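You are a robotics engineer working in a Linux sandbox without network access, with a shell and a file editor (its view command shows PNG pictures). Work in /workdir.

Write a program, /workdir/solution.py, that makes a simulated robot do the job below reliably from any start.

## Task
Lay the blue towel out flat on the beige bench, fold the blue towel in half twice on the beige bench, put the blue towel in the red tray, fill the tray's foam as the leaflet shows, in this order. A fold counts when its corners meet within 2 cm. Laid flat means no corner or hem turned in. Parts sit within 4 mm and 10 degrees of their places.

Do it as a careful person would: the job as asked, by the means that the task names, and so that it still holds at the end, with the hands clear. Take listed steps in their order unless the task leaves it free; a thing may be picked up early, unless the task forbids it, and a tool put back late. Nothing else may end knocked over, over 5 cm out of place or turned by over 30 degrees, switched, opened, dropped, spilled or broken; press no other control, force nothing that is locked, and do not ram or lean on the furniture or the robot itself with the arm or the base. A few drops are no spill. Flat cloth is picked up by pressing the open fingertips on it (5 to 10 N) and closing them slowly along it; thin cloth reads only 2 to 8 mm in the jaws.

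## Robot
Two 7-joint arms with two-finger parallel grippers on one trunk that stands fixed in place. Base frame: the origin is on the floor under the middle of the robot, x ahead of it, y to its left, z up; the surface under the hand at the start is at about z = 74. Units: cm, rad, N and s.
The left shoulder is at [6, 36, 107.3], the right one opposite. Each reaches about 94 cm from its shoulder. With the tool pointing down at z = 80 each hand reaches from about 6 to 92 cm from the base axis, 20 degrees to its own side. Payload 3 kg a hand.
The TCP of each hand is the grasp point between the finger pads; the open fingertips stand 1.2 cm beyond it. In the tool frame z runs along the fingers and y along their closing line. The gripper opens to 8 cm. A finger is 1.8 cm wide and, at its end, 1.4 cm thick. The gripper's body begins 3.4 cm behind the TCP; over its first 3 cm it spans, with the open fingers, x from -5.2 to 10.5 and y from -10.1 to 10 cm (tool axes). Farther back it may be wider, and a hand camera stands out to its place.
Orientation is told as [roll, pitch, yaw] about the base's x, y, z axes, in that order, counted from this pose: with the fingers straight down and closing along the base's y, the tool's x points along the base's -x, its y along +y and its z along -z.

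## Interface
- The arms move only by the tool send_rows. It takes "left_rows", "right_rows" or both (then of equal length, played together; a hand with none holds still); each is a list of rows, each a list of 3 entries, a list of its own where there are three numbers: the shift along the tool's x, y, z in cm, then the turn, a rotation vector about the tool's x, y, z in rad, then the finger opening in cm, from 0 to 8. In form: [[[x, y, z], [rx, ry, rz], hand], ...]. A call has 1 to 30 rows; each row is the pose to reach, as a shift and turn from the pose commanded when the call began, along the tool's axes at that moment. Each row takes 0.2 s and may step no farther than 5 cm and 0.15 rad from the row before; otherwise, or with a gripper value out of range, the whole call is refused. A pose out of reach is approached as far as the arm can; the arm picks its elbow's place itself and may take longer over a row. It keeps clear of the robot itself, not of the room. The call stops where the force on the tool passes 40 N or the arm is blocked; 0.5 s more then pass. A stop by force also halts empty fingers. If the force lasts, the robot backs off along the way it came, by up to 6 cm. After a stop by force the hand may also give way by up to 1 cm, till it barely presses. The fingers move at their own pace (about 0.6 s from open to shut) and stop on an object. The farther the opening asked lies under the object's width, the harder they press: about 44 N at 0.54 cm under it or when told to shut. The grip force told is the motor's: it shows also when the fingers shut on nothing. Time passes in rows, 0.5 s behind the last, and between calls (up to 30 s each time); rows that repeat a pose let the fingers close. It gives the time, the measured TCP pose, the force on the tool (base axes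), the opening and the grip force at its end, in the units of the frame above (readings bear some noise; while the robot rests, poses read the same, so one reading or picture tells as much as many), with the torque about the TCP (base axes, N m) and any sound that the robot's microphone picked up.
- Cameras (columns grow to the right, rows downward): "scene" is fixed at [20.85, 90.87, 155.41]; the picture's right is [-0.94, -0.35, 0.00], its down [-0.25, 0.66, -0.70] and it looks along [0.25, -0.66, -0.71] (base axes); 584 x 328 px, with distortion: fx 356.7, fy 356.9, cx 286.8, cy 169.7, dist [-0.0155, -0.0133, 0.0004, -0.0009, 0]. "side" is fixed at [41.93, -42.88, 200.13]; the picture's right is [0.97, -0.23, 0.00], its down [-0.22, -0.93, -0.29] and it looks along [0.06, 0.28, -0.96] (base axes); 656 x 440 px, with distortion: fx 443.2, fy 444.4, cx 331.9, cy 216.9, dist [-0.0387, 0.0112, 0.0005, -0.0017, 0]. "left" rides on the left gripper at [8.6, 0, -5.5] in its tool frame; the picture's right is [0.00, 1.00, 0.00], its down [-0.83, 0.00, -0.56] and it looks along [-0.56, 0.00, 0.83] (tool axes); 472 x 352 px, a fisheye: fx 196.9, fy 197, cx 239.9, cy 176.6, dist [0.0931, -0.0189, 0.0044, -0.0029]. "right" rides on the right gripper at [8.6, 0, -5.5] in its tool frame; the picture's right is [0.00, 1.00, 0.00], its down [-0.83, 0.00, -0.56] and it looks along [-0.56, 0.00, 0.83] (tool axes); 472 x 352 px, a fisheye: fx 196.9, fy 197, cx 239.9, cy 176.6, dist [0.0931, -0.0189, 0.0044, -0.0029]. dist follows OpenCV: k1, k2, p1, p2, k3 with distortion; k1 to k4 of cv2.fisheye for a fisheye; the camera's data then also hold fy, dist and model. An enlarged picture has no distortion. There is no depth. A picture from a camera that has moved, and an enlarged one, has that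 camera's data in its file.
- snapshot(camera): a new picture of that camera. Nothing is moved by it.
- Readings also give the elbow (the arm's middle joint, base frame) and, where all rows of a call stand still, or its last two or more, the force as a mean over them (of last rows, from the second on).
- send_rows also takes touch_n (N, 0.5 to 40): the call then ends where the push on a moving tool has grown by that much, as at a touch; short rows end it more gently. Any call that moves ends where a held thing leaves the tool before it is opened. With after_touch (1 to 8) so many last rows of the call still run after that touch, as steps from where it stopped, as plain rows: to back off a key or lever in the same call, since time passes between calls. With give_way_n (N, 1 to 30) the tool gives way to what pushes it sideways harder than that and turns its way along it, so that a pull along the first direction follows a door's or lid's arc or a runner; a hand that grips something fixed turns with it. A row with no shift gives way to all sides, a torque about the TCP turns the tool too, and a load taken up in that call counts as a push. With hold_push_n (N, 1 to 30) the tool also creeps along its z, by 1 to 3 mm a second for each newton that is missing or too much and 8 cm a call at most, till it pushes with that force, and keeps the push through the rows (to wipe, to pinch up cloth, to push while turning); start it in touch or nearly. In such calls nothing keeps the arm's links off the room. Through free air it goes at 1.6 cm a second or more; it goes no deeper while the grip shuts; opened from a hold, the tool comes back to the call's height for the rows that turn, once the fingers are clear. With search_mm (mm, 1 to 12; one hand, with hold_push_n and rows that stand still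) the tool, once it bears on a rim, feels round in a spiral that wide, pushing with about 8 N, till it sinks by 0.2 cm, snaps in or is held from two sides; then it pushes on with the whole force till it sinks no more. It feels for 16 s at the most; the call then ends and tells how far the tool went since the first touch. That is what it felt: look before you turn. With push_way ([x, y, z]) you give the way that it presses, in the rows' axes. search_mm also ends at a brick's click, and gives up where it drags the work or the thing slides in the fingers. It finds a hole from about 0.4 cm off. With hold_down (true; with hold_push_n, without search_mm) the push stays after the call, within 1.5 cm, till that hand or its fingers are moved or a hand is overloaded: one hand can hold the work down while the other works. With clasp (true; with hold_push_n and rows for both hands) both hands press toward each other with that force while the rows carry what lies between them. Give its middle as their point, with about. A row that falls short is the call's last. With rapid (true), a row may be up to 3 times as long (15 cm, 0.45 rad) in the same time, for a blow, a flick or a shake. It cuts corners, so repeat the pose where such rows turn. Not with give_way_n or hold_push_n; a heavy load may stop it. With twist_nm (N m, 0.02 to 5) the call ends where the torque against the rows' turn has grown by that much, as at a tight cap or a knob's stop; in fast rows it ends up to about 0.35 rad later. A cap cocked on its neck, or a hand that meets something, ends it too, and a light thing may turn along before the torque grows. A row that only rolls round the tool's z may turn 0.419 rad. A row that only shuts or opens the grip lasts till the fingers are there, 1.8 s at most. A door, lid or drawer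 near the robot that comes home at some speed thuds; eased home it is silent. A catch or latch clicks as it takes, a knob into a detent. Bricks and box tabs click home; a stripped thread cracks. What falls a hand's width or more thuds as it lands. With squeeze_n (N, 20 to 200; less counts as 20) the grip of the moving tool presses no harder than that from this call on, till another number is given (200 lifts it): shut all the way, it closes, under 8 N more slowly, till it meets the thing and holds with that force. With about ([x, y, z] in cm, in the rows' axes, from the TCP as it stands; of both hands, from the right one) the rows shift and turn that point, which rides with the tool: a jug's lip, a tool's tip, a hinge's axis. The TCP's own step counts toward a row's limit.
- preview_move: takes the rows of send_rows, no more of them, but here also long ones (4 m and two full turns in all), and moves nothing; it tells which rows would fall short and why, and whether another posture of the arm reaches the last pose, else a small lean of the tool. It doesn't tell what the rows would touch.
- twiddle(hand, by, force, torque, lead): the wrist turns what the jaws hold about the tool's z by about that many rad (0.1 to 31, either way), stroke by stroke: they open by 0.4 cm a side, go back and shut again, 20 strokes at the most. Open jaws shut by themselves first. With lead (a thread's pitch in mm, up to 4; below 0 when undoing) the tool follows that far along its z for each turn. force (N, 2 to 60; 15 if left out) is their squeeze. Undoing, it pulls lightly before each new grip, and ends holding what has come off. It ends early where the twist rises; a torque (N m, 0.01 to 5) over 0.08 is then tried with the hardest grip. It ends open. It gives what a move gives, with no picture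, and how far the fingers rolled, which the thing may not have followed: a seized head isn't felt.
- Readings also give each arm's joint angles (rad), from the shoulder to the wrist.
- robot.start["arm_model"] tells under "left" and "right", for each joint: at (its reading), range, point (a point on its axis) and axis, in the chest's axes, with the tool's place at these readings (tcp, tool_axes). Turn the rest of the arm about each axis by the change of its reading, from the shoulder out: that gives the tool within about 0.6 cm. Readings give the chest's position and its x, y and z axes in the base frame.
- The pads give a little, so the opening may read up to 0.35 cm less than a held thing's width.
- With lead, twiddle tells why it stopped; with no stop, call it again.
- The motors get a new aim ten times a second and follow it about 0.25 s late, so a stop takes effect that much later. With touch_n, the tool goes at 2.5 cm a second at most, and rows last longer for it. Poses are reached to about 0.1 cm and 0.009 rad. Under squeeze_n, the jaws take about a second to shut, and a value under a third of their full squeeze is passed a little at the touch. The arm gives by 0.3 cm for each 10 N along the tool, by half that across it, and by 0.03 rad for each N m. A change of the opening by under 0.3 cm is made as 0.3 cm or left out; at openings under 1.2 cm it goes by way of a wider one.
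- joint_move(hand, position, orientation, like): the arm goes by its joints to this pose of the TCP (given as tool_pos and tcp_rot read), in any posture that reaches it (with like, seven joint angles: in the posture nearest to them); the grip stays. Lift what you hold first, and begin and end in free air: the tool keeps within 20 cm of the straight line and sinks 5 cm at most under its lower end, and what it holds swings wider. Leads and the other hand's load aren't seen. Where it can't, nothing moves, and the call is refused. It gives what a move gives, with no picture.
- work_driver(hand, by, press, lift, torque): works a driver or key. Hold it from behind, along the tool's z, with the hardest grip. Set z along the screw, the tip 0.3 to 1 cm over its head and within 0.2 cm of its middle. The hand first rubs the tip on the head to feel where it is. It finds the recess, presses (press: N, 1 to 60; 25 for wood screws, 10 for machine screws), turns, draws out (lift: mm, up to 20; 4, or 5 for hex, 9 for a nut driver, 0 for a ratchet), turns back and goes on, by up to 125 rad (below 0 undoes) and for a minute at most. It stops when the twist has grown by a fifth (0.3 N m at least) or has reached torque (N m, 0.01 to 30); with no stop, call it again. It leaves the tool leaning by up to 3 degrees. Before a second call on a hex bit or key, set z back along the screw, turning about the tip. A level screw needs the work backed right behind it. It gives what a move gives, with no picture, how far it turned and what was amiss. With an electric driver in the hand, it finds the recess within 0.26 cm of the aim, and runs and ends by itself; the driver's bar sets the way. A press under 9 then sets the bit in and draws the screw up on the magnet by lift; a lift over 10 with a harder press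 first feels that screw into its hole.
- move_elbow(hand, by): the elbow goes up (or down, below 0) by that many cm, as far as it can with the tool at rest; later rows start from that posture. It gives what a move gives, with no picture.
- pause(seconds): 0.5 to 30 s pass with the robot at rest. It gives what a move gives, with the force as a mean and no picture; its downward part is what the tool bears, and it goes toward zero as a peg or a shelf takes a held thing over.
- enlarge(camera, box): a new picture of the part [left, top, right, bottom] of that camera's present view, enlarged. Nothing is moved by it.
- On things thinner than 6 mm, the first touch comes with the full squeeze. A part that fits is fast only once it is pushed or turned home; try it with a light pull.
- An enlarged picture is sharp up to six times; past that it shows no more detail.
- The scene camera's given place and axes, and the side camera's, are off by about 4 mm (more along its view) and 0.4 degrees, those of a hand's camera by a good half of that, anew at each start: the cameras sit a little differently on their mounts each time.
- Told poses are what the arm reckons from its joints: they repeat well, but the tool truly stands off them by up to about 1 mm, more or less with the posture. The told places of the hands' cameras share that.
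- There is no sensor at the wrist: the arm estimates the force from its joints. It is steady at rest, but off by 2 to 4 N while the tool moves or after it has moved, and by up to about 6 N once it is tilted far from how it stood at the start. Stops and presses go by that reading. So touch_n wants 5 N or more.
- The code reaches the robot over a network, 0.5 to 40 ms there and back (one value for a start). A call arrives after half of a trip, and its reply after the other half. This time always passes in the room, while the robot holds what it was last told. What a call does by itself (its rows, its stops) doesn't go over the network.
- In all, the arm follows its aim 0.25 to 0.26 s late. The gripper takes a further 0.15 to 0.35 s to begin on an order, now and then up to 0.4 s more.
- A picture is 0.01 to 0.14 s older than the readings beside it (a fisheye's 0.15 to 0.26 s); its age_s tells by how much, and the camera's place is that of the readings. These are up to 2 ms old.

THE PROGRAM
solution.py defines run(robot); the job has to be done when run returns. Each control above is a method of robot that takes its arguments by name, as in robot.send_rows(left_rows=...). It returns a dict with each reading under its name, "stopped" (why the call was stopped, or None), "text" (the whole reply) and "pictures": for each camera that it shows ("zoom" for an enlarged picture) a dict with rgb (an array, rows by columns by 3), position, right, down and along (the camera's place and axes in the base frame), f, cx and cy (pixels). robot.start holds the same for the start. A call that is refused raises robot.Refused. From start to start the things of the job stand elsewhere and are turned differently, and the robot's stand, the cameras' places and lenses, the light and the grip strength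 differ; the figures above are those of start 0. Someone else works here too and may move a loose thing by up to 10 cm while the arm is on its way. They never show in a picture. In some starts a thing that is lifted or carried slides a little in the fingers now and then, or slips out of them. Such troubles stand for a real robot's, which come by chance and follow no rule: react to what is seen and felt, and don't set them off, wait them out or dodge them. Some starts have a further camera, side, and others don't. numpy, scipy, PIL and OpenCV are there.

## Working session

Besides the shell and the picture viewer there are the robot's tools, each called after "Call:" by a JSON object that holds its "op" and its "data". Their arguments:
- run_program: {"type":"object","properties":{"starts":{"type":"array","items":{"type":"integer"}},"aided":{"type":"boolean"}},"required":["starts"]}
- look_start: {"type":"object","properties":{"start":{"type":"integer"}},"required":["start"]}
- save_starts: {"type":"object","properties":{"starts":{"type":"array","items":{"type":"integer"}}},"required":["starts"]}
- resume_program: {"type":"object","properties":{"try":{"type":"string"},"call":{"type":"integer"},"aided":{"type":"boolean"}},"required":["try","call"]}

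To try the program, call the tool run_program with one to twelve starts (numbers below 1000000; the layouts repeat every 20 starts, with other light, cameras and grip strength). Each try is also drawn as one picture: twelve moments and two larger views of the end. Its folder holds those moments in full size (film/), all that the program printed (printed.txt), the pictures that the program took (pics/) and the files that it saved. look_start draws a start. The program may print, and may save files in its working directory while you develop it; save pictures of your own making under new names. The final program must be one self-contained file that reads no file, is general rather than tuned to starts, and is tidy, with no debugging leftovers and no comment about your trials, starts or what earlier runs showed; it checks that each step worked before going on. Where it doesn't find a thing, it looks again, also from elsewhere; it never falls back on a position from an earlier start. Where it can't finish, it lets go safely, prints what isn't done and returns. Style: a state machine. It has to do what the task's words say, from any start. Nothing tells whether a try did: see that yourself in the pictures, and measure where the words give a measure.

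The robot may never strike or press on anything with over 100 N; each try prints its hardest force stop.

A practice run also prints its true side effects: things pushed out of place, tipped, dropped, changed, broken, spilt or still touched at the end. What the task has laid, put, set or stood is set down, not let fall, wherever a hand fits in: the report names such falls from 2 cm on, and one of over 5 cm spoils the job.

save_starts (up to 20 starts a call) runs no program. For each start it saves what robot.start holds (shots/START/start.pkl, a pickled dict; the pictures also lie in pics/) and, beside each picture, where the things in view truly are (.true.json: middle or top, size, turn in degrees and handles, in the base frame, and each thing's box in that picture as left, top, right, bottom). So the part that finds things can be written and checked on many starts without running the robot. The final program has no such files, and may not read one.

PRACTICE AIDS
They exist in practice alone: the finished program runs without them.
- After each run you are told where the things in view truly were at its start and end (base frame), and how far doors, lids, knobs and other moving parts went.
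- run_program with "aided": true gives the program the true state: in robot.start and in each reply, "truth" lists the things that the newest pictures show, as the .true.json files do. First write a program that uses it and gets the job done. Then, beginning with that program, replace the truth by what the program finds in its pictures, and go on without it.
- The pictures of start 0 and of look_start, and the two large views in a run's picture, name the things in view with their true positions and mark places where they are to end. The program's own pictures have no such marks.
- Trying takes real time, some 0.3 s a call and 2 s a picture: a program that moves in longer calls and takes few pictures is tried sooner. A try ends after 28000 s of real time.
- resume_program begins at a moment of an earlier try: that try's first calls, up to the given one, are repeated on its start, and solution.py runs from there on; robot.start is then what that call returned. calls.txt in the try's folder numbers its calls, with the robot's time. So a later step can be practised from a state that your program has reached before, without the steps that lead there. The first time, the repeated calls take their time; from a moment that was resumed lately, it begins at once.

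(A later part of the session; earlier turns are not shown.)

```bash
cd /workdir; cat src/3_parts.py
```

```text
# ---------------------------------------------------------------- the bench and its rigid things

class Bench:
    """What is known of the bench, and the handling of the tray and the parts on it."""

    def __init__(self, rig):
        self.rig = rig
        self.paper, self.parts, self.seated = {}, {}, []
        self.tray = self.home = self.leaflet = self.edge = self.end = None
        self.heap, self.carried = np.zeros((0, 3)), None

    # ----- finding things

    def survey(self):
        rig = self.rig
        rig.move(**{h: way(z=112) for h in HANDS})
        rig.move(left=rig.overhead("left", (48, 42), 126))
        for station in ((48, -12), (50, -35), (58, 5)):
            rig.move(hold=1, right=rig.overhead("right", station, 126))
            view = TopView(rig.robot.snapshot(camera="right")["pictures"]["right"], (55, -10), (32, 50), 76, 0.2)
            self.paper["right"] = bench_colour(view)
            reds = view.patches(is_tray(*view.tint(self.paper["right"])), 250, gap=1.0)
            if reds:
                break
        need(reds, "the tray is not in sight")
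        self.tray = vec(*(reds[0].mean(0) - vec(4, 0)), BENCH_Z, 0)
        self.find_tray()
        self.home = self.tray.copy()
        rig.move(hold=1, left=rig.overhead("left", self.tray[:2] + vec(-6, 61), 120))
        view = rig.look("left", self.tray[:2] + vec(0, 65), (27, 34))
        self.paper["left"] = bench_colour(view)
        self.edge, self.end, self.leaflet = find_bench(view, self.paper["left"], self.tray)

    def find_tray(self):
        """Places the tray by its red rim, from above."""
        for offset in ((-5, 0), (-2, 8), (-2, -8)):
            self.rig.move(hold=1, right=[way(z=max(90, self.rig.pos["right"][2])),
                                         self.rig.overhead("right", self.tray[:2] + offset, 120)])
            view = self.rig.look("right", self.tray, (28, 24), 77)
            for rim in view.patches(is_tray(*view.tint(self.paper["right"])), 250, gap=1.5)[:1]:
                pose, misfit = view.match(rim, TRAY, BENCH_Z, np.arange(-0.6, 0.61, 0.1))
                self.tray = pose
                if misfit < 0.5:
                    return
        raise Setback("the tray's rim is not in sight")

    def spot_parts(self, hand, view, wanted):
        """The wanted parts that stand on the bench in a view."""
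        hidden = view.silhouette(posed(LEAFLET, self.leaflet), 0.3) | view.silhouette(posed(TRAY, self.tray), 0.3)
        found = find_parts(view, self.paper[hand], hidden, {part: BENCH_Z for part in wanted})
        return {part: pose for part, pose in found.items() if self.edge < pose[0] < self.edge + 50 and pose[1] < self.end}

    def find_loose(self, wanted):
        """Searches the bench from above for parts that are not in the foam."""
        missing = set(wanted)
        side = self.home[1] + 11.5
        for x, y in ((14, 50), (22, 20), (8, 64), (22, 40), (8, 5)):
            self.withdraw("right")
            self.rig.move(hold=1, left=[way(z=max(90, self.rig.pos["left"][2])),
                                        self.rig.overhead("left", (self.edge + x, side + y), 116)])
            for centre in grid(self.edge + max(x - 7, 11) + vec(0, 19), side + y + vec(-12, 12)).reshape(-1, 2):
                view = self.rig.look("left", centre, (12, 15), 77, 0.07)
                for part, pose in self.spot_parts("left", view, self.loose()).items():
                    if (np.abs(view.cast(pose[:3] + vec(0, 0, 4)) - centre) < vec(11.5, 14.5)).all():
                        self.parts[part] = pose
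                        missing.discard(part)
            if not missing:
                return
        raise Setback("not found standing: " + ", ".join(part.name for part in missing))

    def loose(self):
        return [part for part in LEAFLET_ORDER if part not in self.seated]

    # ----- planning

    def obstacles(self, but=None):
        others = [posed(part.body, pose) for part, pose in self.parts.items() if part is not but]
        wall = grid([self.edge + 47.5], self.home[1] + np.arange(-10, 52, 2), BENCH_Z + np.arange(4, 25, 4)).reshape(-1, 3)
        return np.vstack([posed(LEAFLET, self.leaflet), wall, posed(TRAY, self.tray), self.heap, *others])

    def stance(self, hand, part, pose, hold, play, skews=(0,)):
        """The best waypoint to have a part at a pose between the fingers: (merit, room, waypoint)."""
        twist, tip, level = hold
        obstacles, period = self.obstacles(part), part.period or np.pi / 12
        obstacles = obstacles[norm(obstacles[:, :2] - pose[:2]) < 22]
        options = []
        for turns, skew in product(range(-int(5 / period), int(5 / period) + 1), skews):
            yaw = wrap(pose[3] + twist, period) + period * turns + skew
            grasp = way(pose, pose[2] + level, yaw, leaning(towards(yaw), tip), min(part.width(twist + skew) + 2 * play, 8))
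            cost = strain(hand, grasp)
            if cost < 8:
                clear = room(grasp, obstacles)
                options.append((min(clear, 1.5, 4 * clear - 1.5) - cost - 5 * abs(skew), clear, grasp))
        return max(options, key=lambda option: option[0], default=(-np.inf, -np.inf, None))

    def plan(self, hand, part, goal, shallow=False):
        """Waypoints to take a part and to set it down at a goal, and the least room at either."""
        plans, highest = [], part.waist + 0.35
        skews = (0, -0.4, 0.4) if part.period and goal[2] == BENCH_Z else (0,)
        for twist, tip in product((0, np.pi / 2) if part is BITS else (0,), (0, 0.35, 0.7) if part is OIL else (0, 0.3, -0.3)):
            lowest = max(2.4 if goal[2] == BENCH_Z else 3.35 + 0.6 * abs(tip), part.waist - 0.9, part.height - 3.3 / np.cos(tip))
            for level in [highest] if shallow else np.linspace(lowest, highest, 1 + int((highest - lowest) / 0.3 + 0.5)):
                take = self.stance(hand, part, self.parts[part], (twist, tip, level), 0.5 if shallow else 0.8, skews)
                put = self.stance(hand, part, goal, (twist, tip, level), 0.45)
                merit = take[0] + put[0] - 0.3 * twist - 2 * abs(tip) - (4 if part is OIL else 1.5) * level
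                plans.append((merit, take[2], put[2], min(take[1], put[1])))
        _, grasp, put, clear = max(plans, key=lambda plan: plan[0])
        need(grasp is not None and put is not None, f"the {part.name} is out of reach")
        return grasp, put, clear

    def free_spot(self, hand, part, xs, ys):
        """A handy place in a region that keeps a part away from the others."""
        spots = grid(np.arange(*xs), np.arange(*ys)).reshape(-1, 2)
        gaps = [norm(spots - pose[:2]) - 3 * (OIL in (part, other)) for other, pose in self.parts.items() if other is not part]
        gaps.append(2 * (spots - self.leaflet[:2]) @ -towards(self.leaflet[3]) - 8)
        merit = np.minimum(np.min(gaps, 0), 10) - 0.03 * norm(spots - self.parts[part][:2])
        merit -= 0.5 * np.maximum(37 - norm(spots - SHOULDER[hand][:2]), 0)
        return vec(*spots[merit.argmax()], BENCH_Z, 0)

    def track(self, hand, goal, obstacles, radius):
        """Level points to a goal, over the bench and, where that is cheap, round what stands on it."""
        start = self.rig.aim[hand][:2]
        vias = grid(self.edge + np.arange(4, 28, 3), np.linspace(start[1], goal[1], 7)).reshape(-1, 2)
        sheet, best = posed(LEAFLET[:22], self.leaflet)[:, :2], (np.inf, None)
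        for via in ((start + goal[:2]) / 2, *vias):
            line = np.vstack([np.linspace(a, b, 2 + int(norm(b - a) / 2.5))[1:] for a, b in ((start, via), (via, goal[:2]))])
            tops = ((norm(line[:, None] - obstacles[:, :2]) < radius) * (obstacles[:, 2] - BENCH_Z)).max(1)
            span = norm(line - SHOULDER[hand][:2])
            toll = 1 + 0.6 * tops + np.maximum(35 - span, 0) + 3 * np.maximum(span - max(span[0], span[-1], 66), 0)
            toll += np.maximum(10 - norm(line[:, None] - sheet).min(1), 0)
            cost = toll @ norm(np.diff(line, axis=0, prepend=[start]))
            best = min(best, (cost, np.vstack([start, line])), key=lambda option: option[0])
        return best[1]

    def travel(self, hand, goal, lowest, part=None):
        """Takes a hand, and the part in it, over a waypoint: at the lowest height, or as much higher as is needed."""
        start, obstacles = self.rig.aim[hand], self.obstacles(part)
        below, radius = (self.carried[2][2] - BENCH_Z, part.body[:, 0].max() + 3) if part else (0, 0)
        line = self.track(hand, goal, obstacles[len(LEAFLET)::3], radius)
        run = np.r_[0, np.cumsum(norm(np.diff(line, axis=0)) + 1e-3)]
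        floor = np.array([max(lowest, obstacles[norm(obstacles[:, :2] - xy) < radius, 2].max(initial=0) + below + 1.2) for xy in line])
        if part:
            floor = np.maximum(floor, (box_distance(line - self.tray[:2], (20, 14)) < 0) * (BENCH_Z + below + 3.8))

        def route(late):
            poses = start + np.outer(np.clip((run / run[-1] - max(late, 0)) / (1 - abs(late)), 0, 1), goal - start)
            poses[:, :2], poses[:, 2], poses[:, 6] = line, floor, self.rig.width[hand]
            for pose in poses:
                while room(pose, obstacles) < 1.0 and pose[2] < lowest + 14:
                    pose[2] += 1
            return poses

        poses = min(map(route, (0, 0.35, -0.35)), key=lambda option: option[:, 2].sum())
        poses[:, 2] = (poses[:, 2] - 0.8 * np.abs(run[:, None] - run)).max(1)
        poses[:, 2], poses[:, 6] = np.maximum(poses[:, 2], start[2] - 0.8 * run), start[6]
        if not part:
            poses = [poses[0], *(in_reach(hand, pose) for pose in poses[:0:-2][::-1]), way(z=lowest)]
        self.rig.move(step=4.9, hold=1, **{hand: poses})

    def withdraw(self, hand):
        """Takes an empty hand up and out to its own side."""
        y = self.home[1] + 66 if hand == "left" else min(self.home[1] - 8, -42)
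        rest = way((max(self.edge + 12, 42), y), 104, 0, (0, 0), 8)
        if norm(self.rig.aim[hand][:3] - rest[:3]) > 1:
            self.rig.move(**{hand: [way(z=max(90, self.rig.aim[hand][2])), way(z=max(96, self.rig.aim[hand][2])), rest]})

    # ----- handling parts

    def hover(self, part, grasp):
        """The upright waypoint from which to look at a part: over it, or nearer to the robot if something is in the way."""
        obstacles = self.obstacles(part)
        poses = [way(grasp[:2] - AHEAD * back, 87, grasp[3], (0, 0), 8) for back in range(7)]
        return max(poses, key=lambda pose: min(room(pose, obstacles), 1.1))

    def inspect(self, hand, part, goal):
        """Looks at a part and what is round it from close above, with the hand turned to take it."""
        rig = self.rig
        grasp = self.plan(hand, part, goal)[0]
        for _ in range(4):
            if rig.aim[hand][6] < 8:
                rig.fingers(**{hand: 8})
            self.travel(hand, self.hover(part, grasp), 87)
            view = rig.look(hand, grasp, 8, 77, 0.05)
            found = self.spot_parts(hand, view, self.loose())
            need(part in found, f"the {part.name} is not where it was")
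            self.parts.update({p: pose for p, pose in found.items() if p is part or norm(pose[:2] - grasp[:2]) < 7})
            rims = view.patches(is_towel(*view.tint(self.paper[hand])), 15)
            self.heap = np.vstack([self.heap[:0], *(np.c_[rim, np.full(len(rim), z)][::8] for rim in rims for z in (76.5, 78.5))])
            before, grasp = grasp, self.plan(hand, part, goal)[0]
            if norm(grasp[:2] - before[:2]) < 1.5 and abs(grasp[3] - before[3]) < 0.6:
                return

    def take(self, hand, part, goal, shallow=False):
        """Grips a part; gives the waypoint at which to set it down."""
        rig = self.rig
        grasp, put, clear = self.plan(hand, part, goal, shallow)
        print('take', hand[0], part.name[:3], '%.1f' % clear, np.round(grasp[:6], 1), np.round(put[3], 1), end=' ') #DEV
        need(clear > -0.5 or shallow, f"no room to take the {part.name}")
        rig.move(**{hand: [way(grasp, 87, grasp[3], grasp[4:6], 8), way(z=BENCH_Z + part.height + 2, grip=grasp[6])]})
        need(rig.attempt(step=1.5, options={"touch_n": 8}, **{hand: grasp}) or rig.pos[hand][2] < grasp[2] + 0.25,
             f"a finger met something by the {part.name}")
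        rig.fingers({"squeeze_n": 40}, **{hand: [0, 0]})
        self.check_held(hand, part, put)
        self.carried = hand, part, filled(way(grip=put[6]), grasp)
        return put

    def check_held(self, hand, part, put):
        need(abs(self.rig.width[hand] - put[6] + 1) < 0.5, f"the {part.name} is not in the fingers")

    def let_go(self, hand, opening):
        self.carried = None
        self.rig.fingers(**{hand: [opening] * 3})
        self.rig.move(hold=1, **{hand: in_reach(hand, filled(way(z=87), self.rig.aim[hand]))})

    def set_down(self, hand, part, put):
        """Carries a part to a waypoint on the bench and leaves it standing there."""
        rig = self.rig
        self.travel(hand, put, put[2] + 1.5, part)
        self.check_held(hand, part, put)
        if rig.aim[hand][2] > put[2] + 1.9:
            rig.move(**{hand: way(z=put[2] + 1.7)})
        rig.attempt(step=0.4, options={"touch_n": 6}, **{hand: way(z=put[2] - 0.3)})
        print('set %.2f' % (rig.pos[hand][2] - put[2]), rig.width[hand]) #DEV
        self.let_go(hand, put[6])

    def shift(self, hand, part, goal):
        """Stands a part elsewhere on the bench; one that is close to the towel is taken by its very top and eased away first."""
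        self.inspect(hand, part, goal)
        pose = self.parts[part]
        close = norm(self.heap[:, :2] - pose[:2]).min(initial=np.inf) < part.width() / 2 + 1
        put = self.take(hand, part, goal, shallow=close)
        if close:
            obstacles = self.obstacles(part)[:, :2]
            aside = max(pose[:2] + 5 * COMPASS.T, key=lambda xy: norm(obstacles - xy).min())
            self.rig.move(step=1.0, **{hand: [way(z=put[2] + 0.3), way(aside)]})
        self.set_down(hand, part, put)
        self.parts[part] = goal

    # ----- the tray and its foam

    def berth(self):
        """The place, as near to the right as may be, at which the left hand reaches the tray's compartment."""
        pose = self.home - vec(0, 7, 0, 0)
        while norm(posed(COMPARTMENT + vec(9.6, 6.7, 0), pose)[:2] - SHOULDER["left"][:2]) > 88:
            pose[:2] += -0.5 * AHEAD if pose[0] > self.home[0] - 7 else 0.5 * LEFT
        return pose

    def dock(self):
        """The place at which the left hand, upright, reaches all of the foam."""
        pose = self.home.copy()
        while pose[1] < self.leaflet[1] - 15 and (pose[1] < -10 or norm(pocket_of(COUPLING, pose)[:2] - SHOULDER["left"][:2]) > 69):
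            pose[1] += 0.5
        return pose

    def slide_tray(self, goal):
        """Draws the tray to a place, unless it is there, by the middle of its right wall."""
        rig = self.rig
        self.find_tray()
        if norm(self.tray[:2] - goal[:2]) < 1.5:
            return
        start, end = (posed([1.0, -11.2, 2.3], pose) for pose in (self.tray, goal))
        self.travel("right", way(start, 88, self.tray[3], (0, 0), 8), 88)
        rig.move(right=way(z=79.5, grip=3.4))
        need(rig.attempt(step=1.0, options={"touch_n": 8}, right=way(z=start[2])), "a finger met the tray's rim")
        rig.fingers({"squeeze_n": 40}, right=[0, 0])
        need(0.1 < rig.width["right"] < 1.5, "the tray's wall is not in the fingers")
        try:
            rig.move(step=1.0, turn=0.04, hold=1, right=way(end, yaw=goal[3]))
        finally:
            self.let_go("right", 3.0)
        self.tray = goal.copy()
        self.find_tray()
        self.parts.update({part: pocket_of(part, self.tray) for part in self.seated})
        need(norm(self.tray[:2] - goal[:2]) < 1.5, "the tray did not follow")

    def gauge_foam(self, hand):
        """Fits the foam's pose and the seat of a hand's camera to views of the empty pockets from several sides."""
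        rig, views = self.rig, []
        middle = posed([-11, 0, 0], self.tray)[:2]
        self.travel(hand, way(middle, 92, 0, (0, 0), 8), 92)
        for turn, offset, z in ((0, 4, 92), (0, 0, 83), (1.5, 4, 90), (2.9, 3, 87)):
            yaw = -SIGN[hand] * turn
            rig.move(hold=2, **{hand: way(middle + towards(yaw) * offset, max(z, 87 if self.seated else 0), yaw, (0, 0), 8)})
            view = rig.look(hand, middle, (6.5, 11), FOAM_Z, 0.04)
            rays = pocket_rays(view, self.tray, self.loose())
            if rays:
                views.append((view.eye, rays, rig.axes[hand]))
        need(len(views) > 2, "the foam's pockets are not in sight")

        def misfit(p):
            tray, errors = vec(p[0], p[1], BENCH_Z, p[2]), [(p[3:] + rig.trim[hand]) * np.repeat([0.7, 30], 3)]
            for eye, rays, axes in views:
                turn = Rotation.from_rotvec(axes @ p[6:]).as_matrix()
                errors.append(pocket_misfit(eye + axes @ p[3:6], {k: r @ turn.T for k, r in rays.items()}, tray))
            return np.concatenate(errors)

        fit = least_squares(misfit, np.r_[self.tray[[0, 1, 3]], np.zeros(6)], loss="soft_l1", f_scale=0.03, x_scale="jac", max_nfev=30)
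        print('gauge', fit.x, '%.3f' % np.median(np.abs(fit.fun))) #DEV
        need(np.median(np.abs(fit.fun)) < 0.07, "the foam's pockets do not match")
        self.tray[[0, 1, 3]] = fit.x[:3]
        rig.trim[hand] = rig.trim[hand] + fit.x[3:]

    def insert(self, hand, part):
        """Takes a part from the bench and seats it in its pocket."""
        rig, pocket = self.rig, pocket_of(part, self.tray)
        self.inspect(hand, part, pocket)
        put = self.take(hand, part, pocket)
        rim = put[2] + FOAM_Z - POCKET_Z
        self.travel(hand, put, put[2] + 1.0, part)
        self.check_held(hand, part, put)
        rig.move(hold=1, **{hand: way(z=rim + 1.0)})
        rig.attempt(step=0.3, options={"touch_n": 8}, **{hand: way(z=put[2] - 0.4)})
        print('in', rig.pos[hand] - put[:3], rig.width[hand], end=' ') #DEV
        if rig.pos[hand][2] > put[2] + 0.5:
            rig.attempt(hold=9, options={"hold_push_n": 10, "search_mm": 5, "push_way": (-rig.axes[hand][2]).tolist()}, **{hand: way()})
            print('  search', rig.pos[hand] - put[:3], rig.force[hand], rig.width[hand], end=' ') #DEV
        need(rig.pos[hand][2] < rim - 0.6, f"the {part.name} does not go into its pocket")
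        self.parts[part] = pocket
        self.seated.append(part)
        self.let_go(hand, put[6])

    def seating_error(self, hand, part):
        """How far a part shows from where it would if it sat on the floor of its pocket."""
        pocket = pocket_of(part, self.tray)
        view = self.rig.look(hand, pocket, 7, POCKET_Z + part.marker[:, 2].mean(), 0.05)
        found = find_parts(view, self.paper[hand], ~view.silhouette(posed(part.marker, pocket), 1.2), {part: POCKET_Z})
        print('seat', found[part][:2] - pocket[:2] if found else None) #DEV
        return norm(found[part][:2] - pocket[:2]) if found else np.inf
```

```bash
cd /workdir; sed -n 1,260p src/4_towel.py
```

```text
# ---------------------------------------------------------------- the towel's outline

def evened(rim):
    """A rim smoothed, anticlockwise, in steps of 0.2 cm."""
    if cv2.contourArea(rim.astype(np.float32), True) < 0:
        rim = rim[::-1]
    rim = gaussian_filter1d(rim, 1.5, axis=0, mode="wrap")
    rim = np.vstack([rim, rim[:1]])
    run = np.r_[0, np.cumsum(norm(np.diff(rim, axis=0)))]
    return np.stack([np.interp(np.arange(0, run[-1], 0.2), run, rim[:, k]) for k in (0, 1)], 1)


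def area(rim):
    return cv2.contourArea(rim.astype(np.float32))


def bends(rim, span):
    a, b = rim - np.roll(rim, span, 0), np.roll(rim, -span, 0) - rim
    return np.arctan2(a[:, 0] * b[:, 1] - a[:, 1] * b[:, 0], (a * b).sum(1))


def tips(rim):
    sharp = bends(rim, 5)
    return [i for i in range(len(rim)) if sharp[i] > 0.5 and sharp[i] == sharp.take(range(i - 6, i + 7), mode="wrap").max()]


def hems(rim):
    """Stretches of the rim that may be a whole hem, best first: (score, first index, last index)."""
    sharp, wide = bends(rim, 5), bends(rim, 12)
    found = []
    for i, j in product(tips(rim), repeat=2):
        count = (j - i) % len(rim)
        if 110 < count < 190:
            between = sharp.take(range(i + 8, i + count - 7), mode="wrap")
            rough = (np.maximum(-between - 0.2, 0) + np.maximum(between - 0.6, 0)).sum()
            score = sum(min(wide[k], 1.5) + 0.5 * min(sharp[k], 1.3) for k in (i, j))
            found.append((score - 0.2 * abs(count * 0.2 - 32) - 0.2 * rough, i, j))
    return sorted(found, reverse=True)


def chord(rim, point, direction):
    """Where a line through a point leaves the rim, backward and forward, as distances along it."""
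    along = (rim[np.abs((rim - point) @ perp(direction)) < 0.4] - point) @ direction
    need(len(along) > 1 and np.ptp(along) > 2, "the towel is not where its outline suggests")
    middle = (along.min() + along.max()) / 2
    return along[along < middle].mean(), along[along > middle].mean()


def corner_of(rim, u, v):
    """Where the two sides of a rim that face along u and along v meet."""
    a, b = rim @ u, rim @ v
    x, y = a[np.argmax(a + b)], b[np.argmax(a + b)]
    first, second = (a > x - 2) & (np.abs(b - y + 2.5) < 1.2), (b > y - 2) & (np.abs(a - x + 2.5) < 1.2)
    return u * (np.median(a[first]) if first.any() else x) + v * (np.median(b[second]) if second.any() else y)


class Rectangle:
    """The rectangle along the sides of a rim; u points roughly ahead and v to the left."""

    def __init__(self, rim):
        self.rim = rim
        self.centre, _, angle = cv2.minAreaRect(rim.astype(np.float32))
        self.u = towards(wrap(np.radians(angle), np.pi / 2))
        for _ in range(2):
            sides = []
            for d in (self.u, perp(self.u), -self.u, -perp(self.u)):
                out, along = (rim - self.centre) @ d, (rim - self.centre) @ perp(d)
                side = (out > 0.3 * out.max()) & (np.abs(along) < 0.33 * np.ptp(along))
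                sides.append(np.polyfit(along[side], out[side], 1) if side.sum() > 5 else (0, out.max()))
            slope, out = np.transpose(sides)
            self.centre = self.centre + self.u * (out[0] - out[2]) / 2 + perp(self.u) * (out[1] - out[3]) / 2
            self.u = towards(heading(self.u) - np.median(slope))
        self.v, self.size = perp(self.u), out[:2] + out[2:]

    def corner_gap(self):
        """How far the rim is from the rectangle's corners, at most."""
        corners = self.centre + grid([-0.5, 0.5], [-0.5, 0.5]).reshape(-1, 2) * self.size @ np.array([self.u, self.v])
        return norm(self.rim[:, None] - corners).min(0).max()


def grooves(view, rim, margin):
    """The area of the dark lines that hems and pleats draw inside a rim, farther in than a margin."""
    inside = cv2.fillPoly(np.zeros(view.seen.shape, np.uint8), [((rim - view.origin) / view.res).astype(np.int32)], 1)
    deep = cv2.distanceTransform(inside, cv2.DIST_L2, 5) * view.res > margin
    shade = np.log(cv2.GaussianBlur(view.rgb[..., 1:].sum(-1) + 20, (0, 0), 1.0))
    groove = cv2.morphologyEx(shade, cv2.MORPH_BLACKHAT, cv2.getStructuringElement(cv2.MORPH_ELLIPSE, (7, 7)))
    return (deep & (groove > 0.05)).sum() * view.res ** 2


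# least and most of the short and of the long side, widest gap at a corner, most groove
NEAT = (((32.0, 35.0), (32.0, 35.0), 1.1, np.inf), ((15.5, 17.5), (32.0, 34.8), 1.3, 1.0), ((15.5, 17.6), (15.5, 17.9), 1.4, 1.0))


def is_neat(view, rim, folds):
    """Whether the towel lies flat, or folded so many times with its corners together."""
    box, (*sides, gap, groove) = Rectangle(rim), NEAT[folds]
    return (all(low < size < high for size, (low, high) in zip(sorted(box.size), sides)) and area(rim) > 0.96 * box.size.prod()
            and box.corner_gap() < gap and grooves(view, rim, 1.8) < groove)


# ---------------------------------------------------------------- handling the towel

ELBOW_OUT = (-0.7, 1.1, 1.4, 2.1, -1.1, 1.4, -0.3)
ELBOW_AHEAD = (-0.3, 0.9, 1.1, 2.6, -2.1, 1.0, 1.3)
ELBOW_UP = (0.0, 0.1, 0.0, 2.1, 0.0, 0.9, 0.0)
ABREAST = {"left": -np.pi / 2, "right": np.pi / 2}
PRESS_Z = BENCH_Z + 1.1
SPLAY = 0.25
V = dict() #DEV
TILT = 0.33
INSET = {"left": 1.4, "right": 0.8}
TILTS = {"left": 0, "right": TILT}
OVER, JUT = -3, 1.5
TRAIL = ((0, 91.2), (1, 88.2), (5, 85.7), (13.7, 78.5), (17.2, 76.6))


def pair(centre, z, span, splay=0.0, back=0.0, turn=0.0):
    """Waypoints for both hands abreast, leaning apart and back toward the robot; turn swings the pair round."""
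    out = {h: towards(turn + SIGN[h] * np.pi / 2) for h in HANDS}
    return {h: way(centre + out[h] * span / 2, z, ABREAST[h] + turn, leaning(out[h], splay) + leaning(-AHEAD, back)) for h in HANDS}


def pinning(hand, pin, turn, tilt, gap):
    """The waypoint, one of a pair abreast, at which the far finger's tip rests on a point; tilt lowers the near finger."""
    u = towards(turn)
    yaw, lean = ABREAST[hand] + turn, leaning(SIGN[hand] * perp(u), SPLAY) + leaning(-u, tilt)
    place = pin - frame(yaw, lean) @ vec(0.9, SIGN[hand] * gap / 2, 1.2)
    return way(place, place[2], yaw, lean, gap)


class Towel:
    """The two-handed work on the towel."""

    def __init__(self, rig, bench):
        self.rig, self.bench = rig, bench
        self.centre = self.lane = self.scene = self.hint = None

    def ready(self, like):
        """Puts the arms, well above the bench, in a posture."""
        rig, waiting = self.rig, set(HANDS)
        for hand in HANDS * 2:
            if hand in waiting:
                place = (self.bench.edge + 17, self.bench.home[1] + 25 + SIGN[hand] * 22)
                with suppress(rig.robot.Refused):
                    rig.attempt(**{hand: way(z=max(92, rig.aim[hand][2]), grip=8)})
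                    rig.posture(hand, way(place, 104, ABREAST[hand] * (like is ELBOW_OUT), (0, 0)), like)
                    waiting.remove(hand)
        need(not waiting, "an arm cannot get into its posture")

    def stand_back(self):
        """Takes both hands up off the towel, and the left one aside."""
        rig, paths = self.rig, {}
        for hand, pose in rig.aim.items():
            y = SIGN[hand] * max(SIGN[hand] * pose[1], SIGN[hand] * self.centre[1] + 14)
            up = way((np.clip(pose[0], 44, self.bench.edge + 20), y), max(94, pose[2]), pose[3], (0, 0), pose[6])
            paths[hand] = [way(z=max(pose[2], min(pose[2] + 4, 83))), in_reach(hand, up, 27)]
        paths["left"].append(way((max(46, self.bench.edge + 10), self.lane + 38), 108, -0.9, (0, 0), 8))
        rig.move(**paths)

    def view(self, half=21, height=116):
        """The towel's rim as seen from above."""
        rig, bench = self.rig, self.bench
        self.stand_back()
        for _ in range(3):
            rig.move(hold=1, right=rig.overhead("right", (min(self.centre[0] - 2, bench.edge + 22), self.centre[1]), height))
            view = rig.look("right", self.centre, half, BENCH_Z + 0.2)
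            rims = view.patches(is_towel(*view.tint(bench.paper["right"])), 30)
            if rims:
                middle = (rims[0].min(0) + rims[0].max(0)) / 2
                whole = np.abs(rims[0] - self.centre).max() < half + 0.5
                self.centre = middle
                if whole:
                    self.scene = view
                    return evened(rims[0])
            half, height = half + 6, min(height + 8, 126)
        raise Setback("the towel is not in sight")

    def reachable(self, *pairs):
        return {h: [in_reach(h, filled(p[h], self.rig.aim[h]), 27) for p in pairs] for h in HANDS}

    def sweep(self, *pairs, **arguments):
        """Moves both hands, with the towel, through pairs of waypoints."""
        self.rig.move(**self.reachable(*pairs), **arguments)

    # ----- taking hold

    def stances(self, hand, xy, yaw, opening):
        """Ways to set open fingertips on a point, square to a yaw and clear of the things around: (cost, waypoint)."""
        obstacles, found = self.bench.obstacles(), []
        for quarter, lean in product((-1, 0, 1, 2), (0, -0.25, 0.25, 0.5)):
            turn = ABREAST[hand] + wrap(yaw + quarter * np.pi / 2 - ABREAST[hand])
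            pose = way(xy, PRESS_Z + 0.7 * abs(lean), turn, leaning(towards(turn), lean), opening)
            on_bench = xy[0] - self.bench.edge > max(2, 0.8 + abs(np.sin(turn)) * (opening / 2 + 0.7))
            if on_bench and room(pose, obstacles) > 0.5 and 25 < norm(stretch_of(hand, pose)) < 71.3:
                found.append((abs(turn - ABREAST[hand]) + 2 * abs(lean) + lean + 0.8 * abs(quarter), pose))
        return found

    def approach(self, grasps):
        """Paths that bring the hands from well above to just over their grasps, the right one ahead of the left."""
        paths = {}
        for hand, grasp in grasps.items():
            start, top = self.rig.aim[hand], 103 if hand == "left" and grasp[0] > self.bench.leaflet[0] - 12 else 90
            high, low = (in_reach(hand, filled(way(z=min(z, start[2])), grasp), 27) for z in (top, 84))
            paths[hand] = [high if hand == "right" else 0.7 * start + 0.3 * high, high, low, filled(way(z=grasp[2] + 2), grasp)]
        return paths

    def press(self, grasps):
        """Brings the fingertips down on the towel."""
        rig = self.rig
        rig.move(**{h: filled(way(z=g[2] + 0.9), g) for h, g in grasps.items()})
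        rig.rub(step=0.25, hold=1, **grasps)
        print('  press', [(round(rig.pos[h][2] - g[2], 2), round(rig.force[h][2])) for h, g in grasps.items()], end='') #DEV

    def pinch(self, grasps):
        """Gathers a ridge of cloth between the fingers and lifts it a little."""
        self.press(grasps)
        closing = {h: [filled(way(grip=gap), g) for gap in (*np.linspace(g[6], 1.4, 5)[1:], 0, 0, 0)] for h, g in grasps.items()}
        self.rig.rub(options={"squeeze_n": 200}, **closing)
        self.lift(list(grasps), vec(0, 0))

    def lift(self, hands, shift):
        rig = self.rig
        if max(rig.width[h] for h in hands) > 0.5:
            rig.fingers(**{h: 0 for h in hands})
        rig.rub(step=1.0, **{h: way(rig.aim[h][:2] + shift, BENCH_Z + 4.5, grip=0) for h in hands})
        print(' lifted', [rig.width[h] for h in hands]) #DEV
        need(min(rig.width[h] for h in hands) > 0.12, "a hand missed the towel")

    def tauten(self, poses, spans):
        """Draws the hands apart, through the waypoints that poses gives for each span, till the towel pulls; gives the span before."""
        rig, pulls = self.rig, []
        for span in spans:
            self.sweep(poses(span), hold=1)
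            pulls.append((rig.force["right"] - rig.force["left"]) @ unit(rig.pos["left"] - rig.pos["right"]))
            if pulls[-1] - pulls[0] > 5:
                break
        print('  span %.1f' % span, np.round(pulls).astype(int)) #DEV
        return spans[len(pulls) - 2]

    # ----- laying it flat

    def hem_grasps(self, rim, candidates):
        """Grasps at the ends of the first hem that both hands can get at, and the turns that bring it across; or None."""
        for _, *ends in candidates:
            options, turns = [], {}
            for hand, (k, sense) in zip(HANDS, sorted(zip(ends, (1, -1)), key=lambda end: -rim[end[0], 1])):
                along = unit(rim[(k + sense * 22) % len(rim)] - rim[(k + sense * 3) % len(rim)])
                turns[hand] = wrap(heading(along) - ABREAST[hand])
                options.append(self.stances(hand, rim[k] + 1.8 * along + 1.5 * sense * perp(along), ABREAST[hand] + turns[hand], 4.0))
            for left, right in sorted(product(*options), key=lambda both: both[0][0] + both[1][0])[:12]:
                grasps = {"left": left[1], "right": right[1]}
                apart = min(room(left[1], shell(right[1])), room(right[1], shell(left[1])))
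                if apart > 1.5 and self.rig.feasible(**self.approach(grasps)):
                    print('  hem %.1f' % _, [np.round(g[:6] - [self.bench.edge, self.lane, 74, 0, 0, 0], 1) for g in grasps.values()]) #DEV
                    return grasps, turns

    def spread(self, grasps, turns):
        """Lifts the towel by the ends of a hem and lays it toward the robot, till that hem hangs over the bench's edge."""
        self.rig.move(**self.approach(grasps))
        self.pinch(grasps)
```

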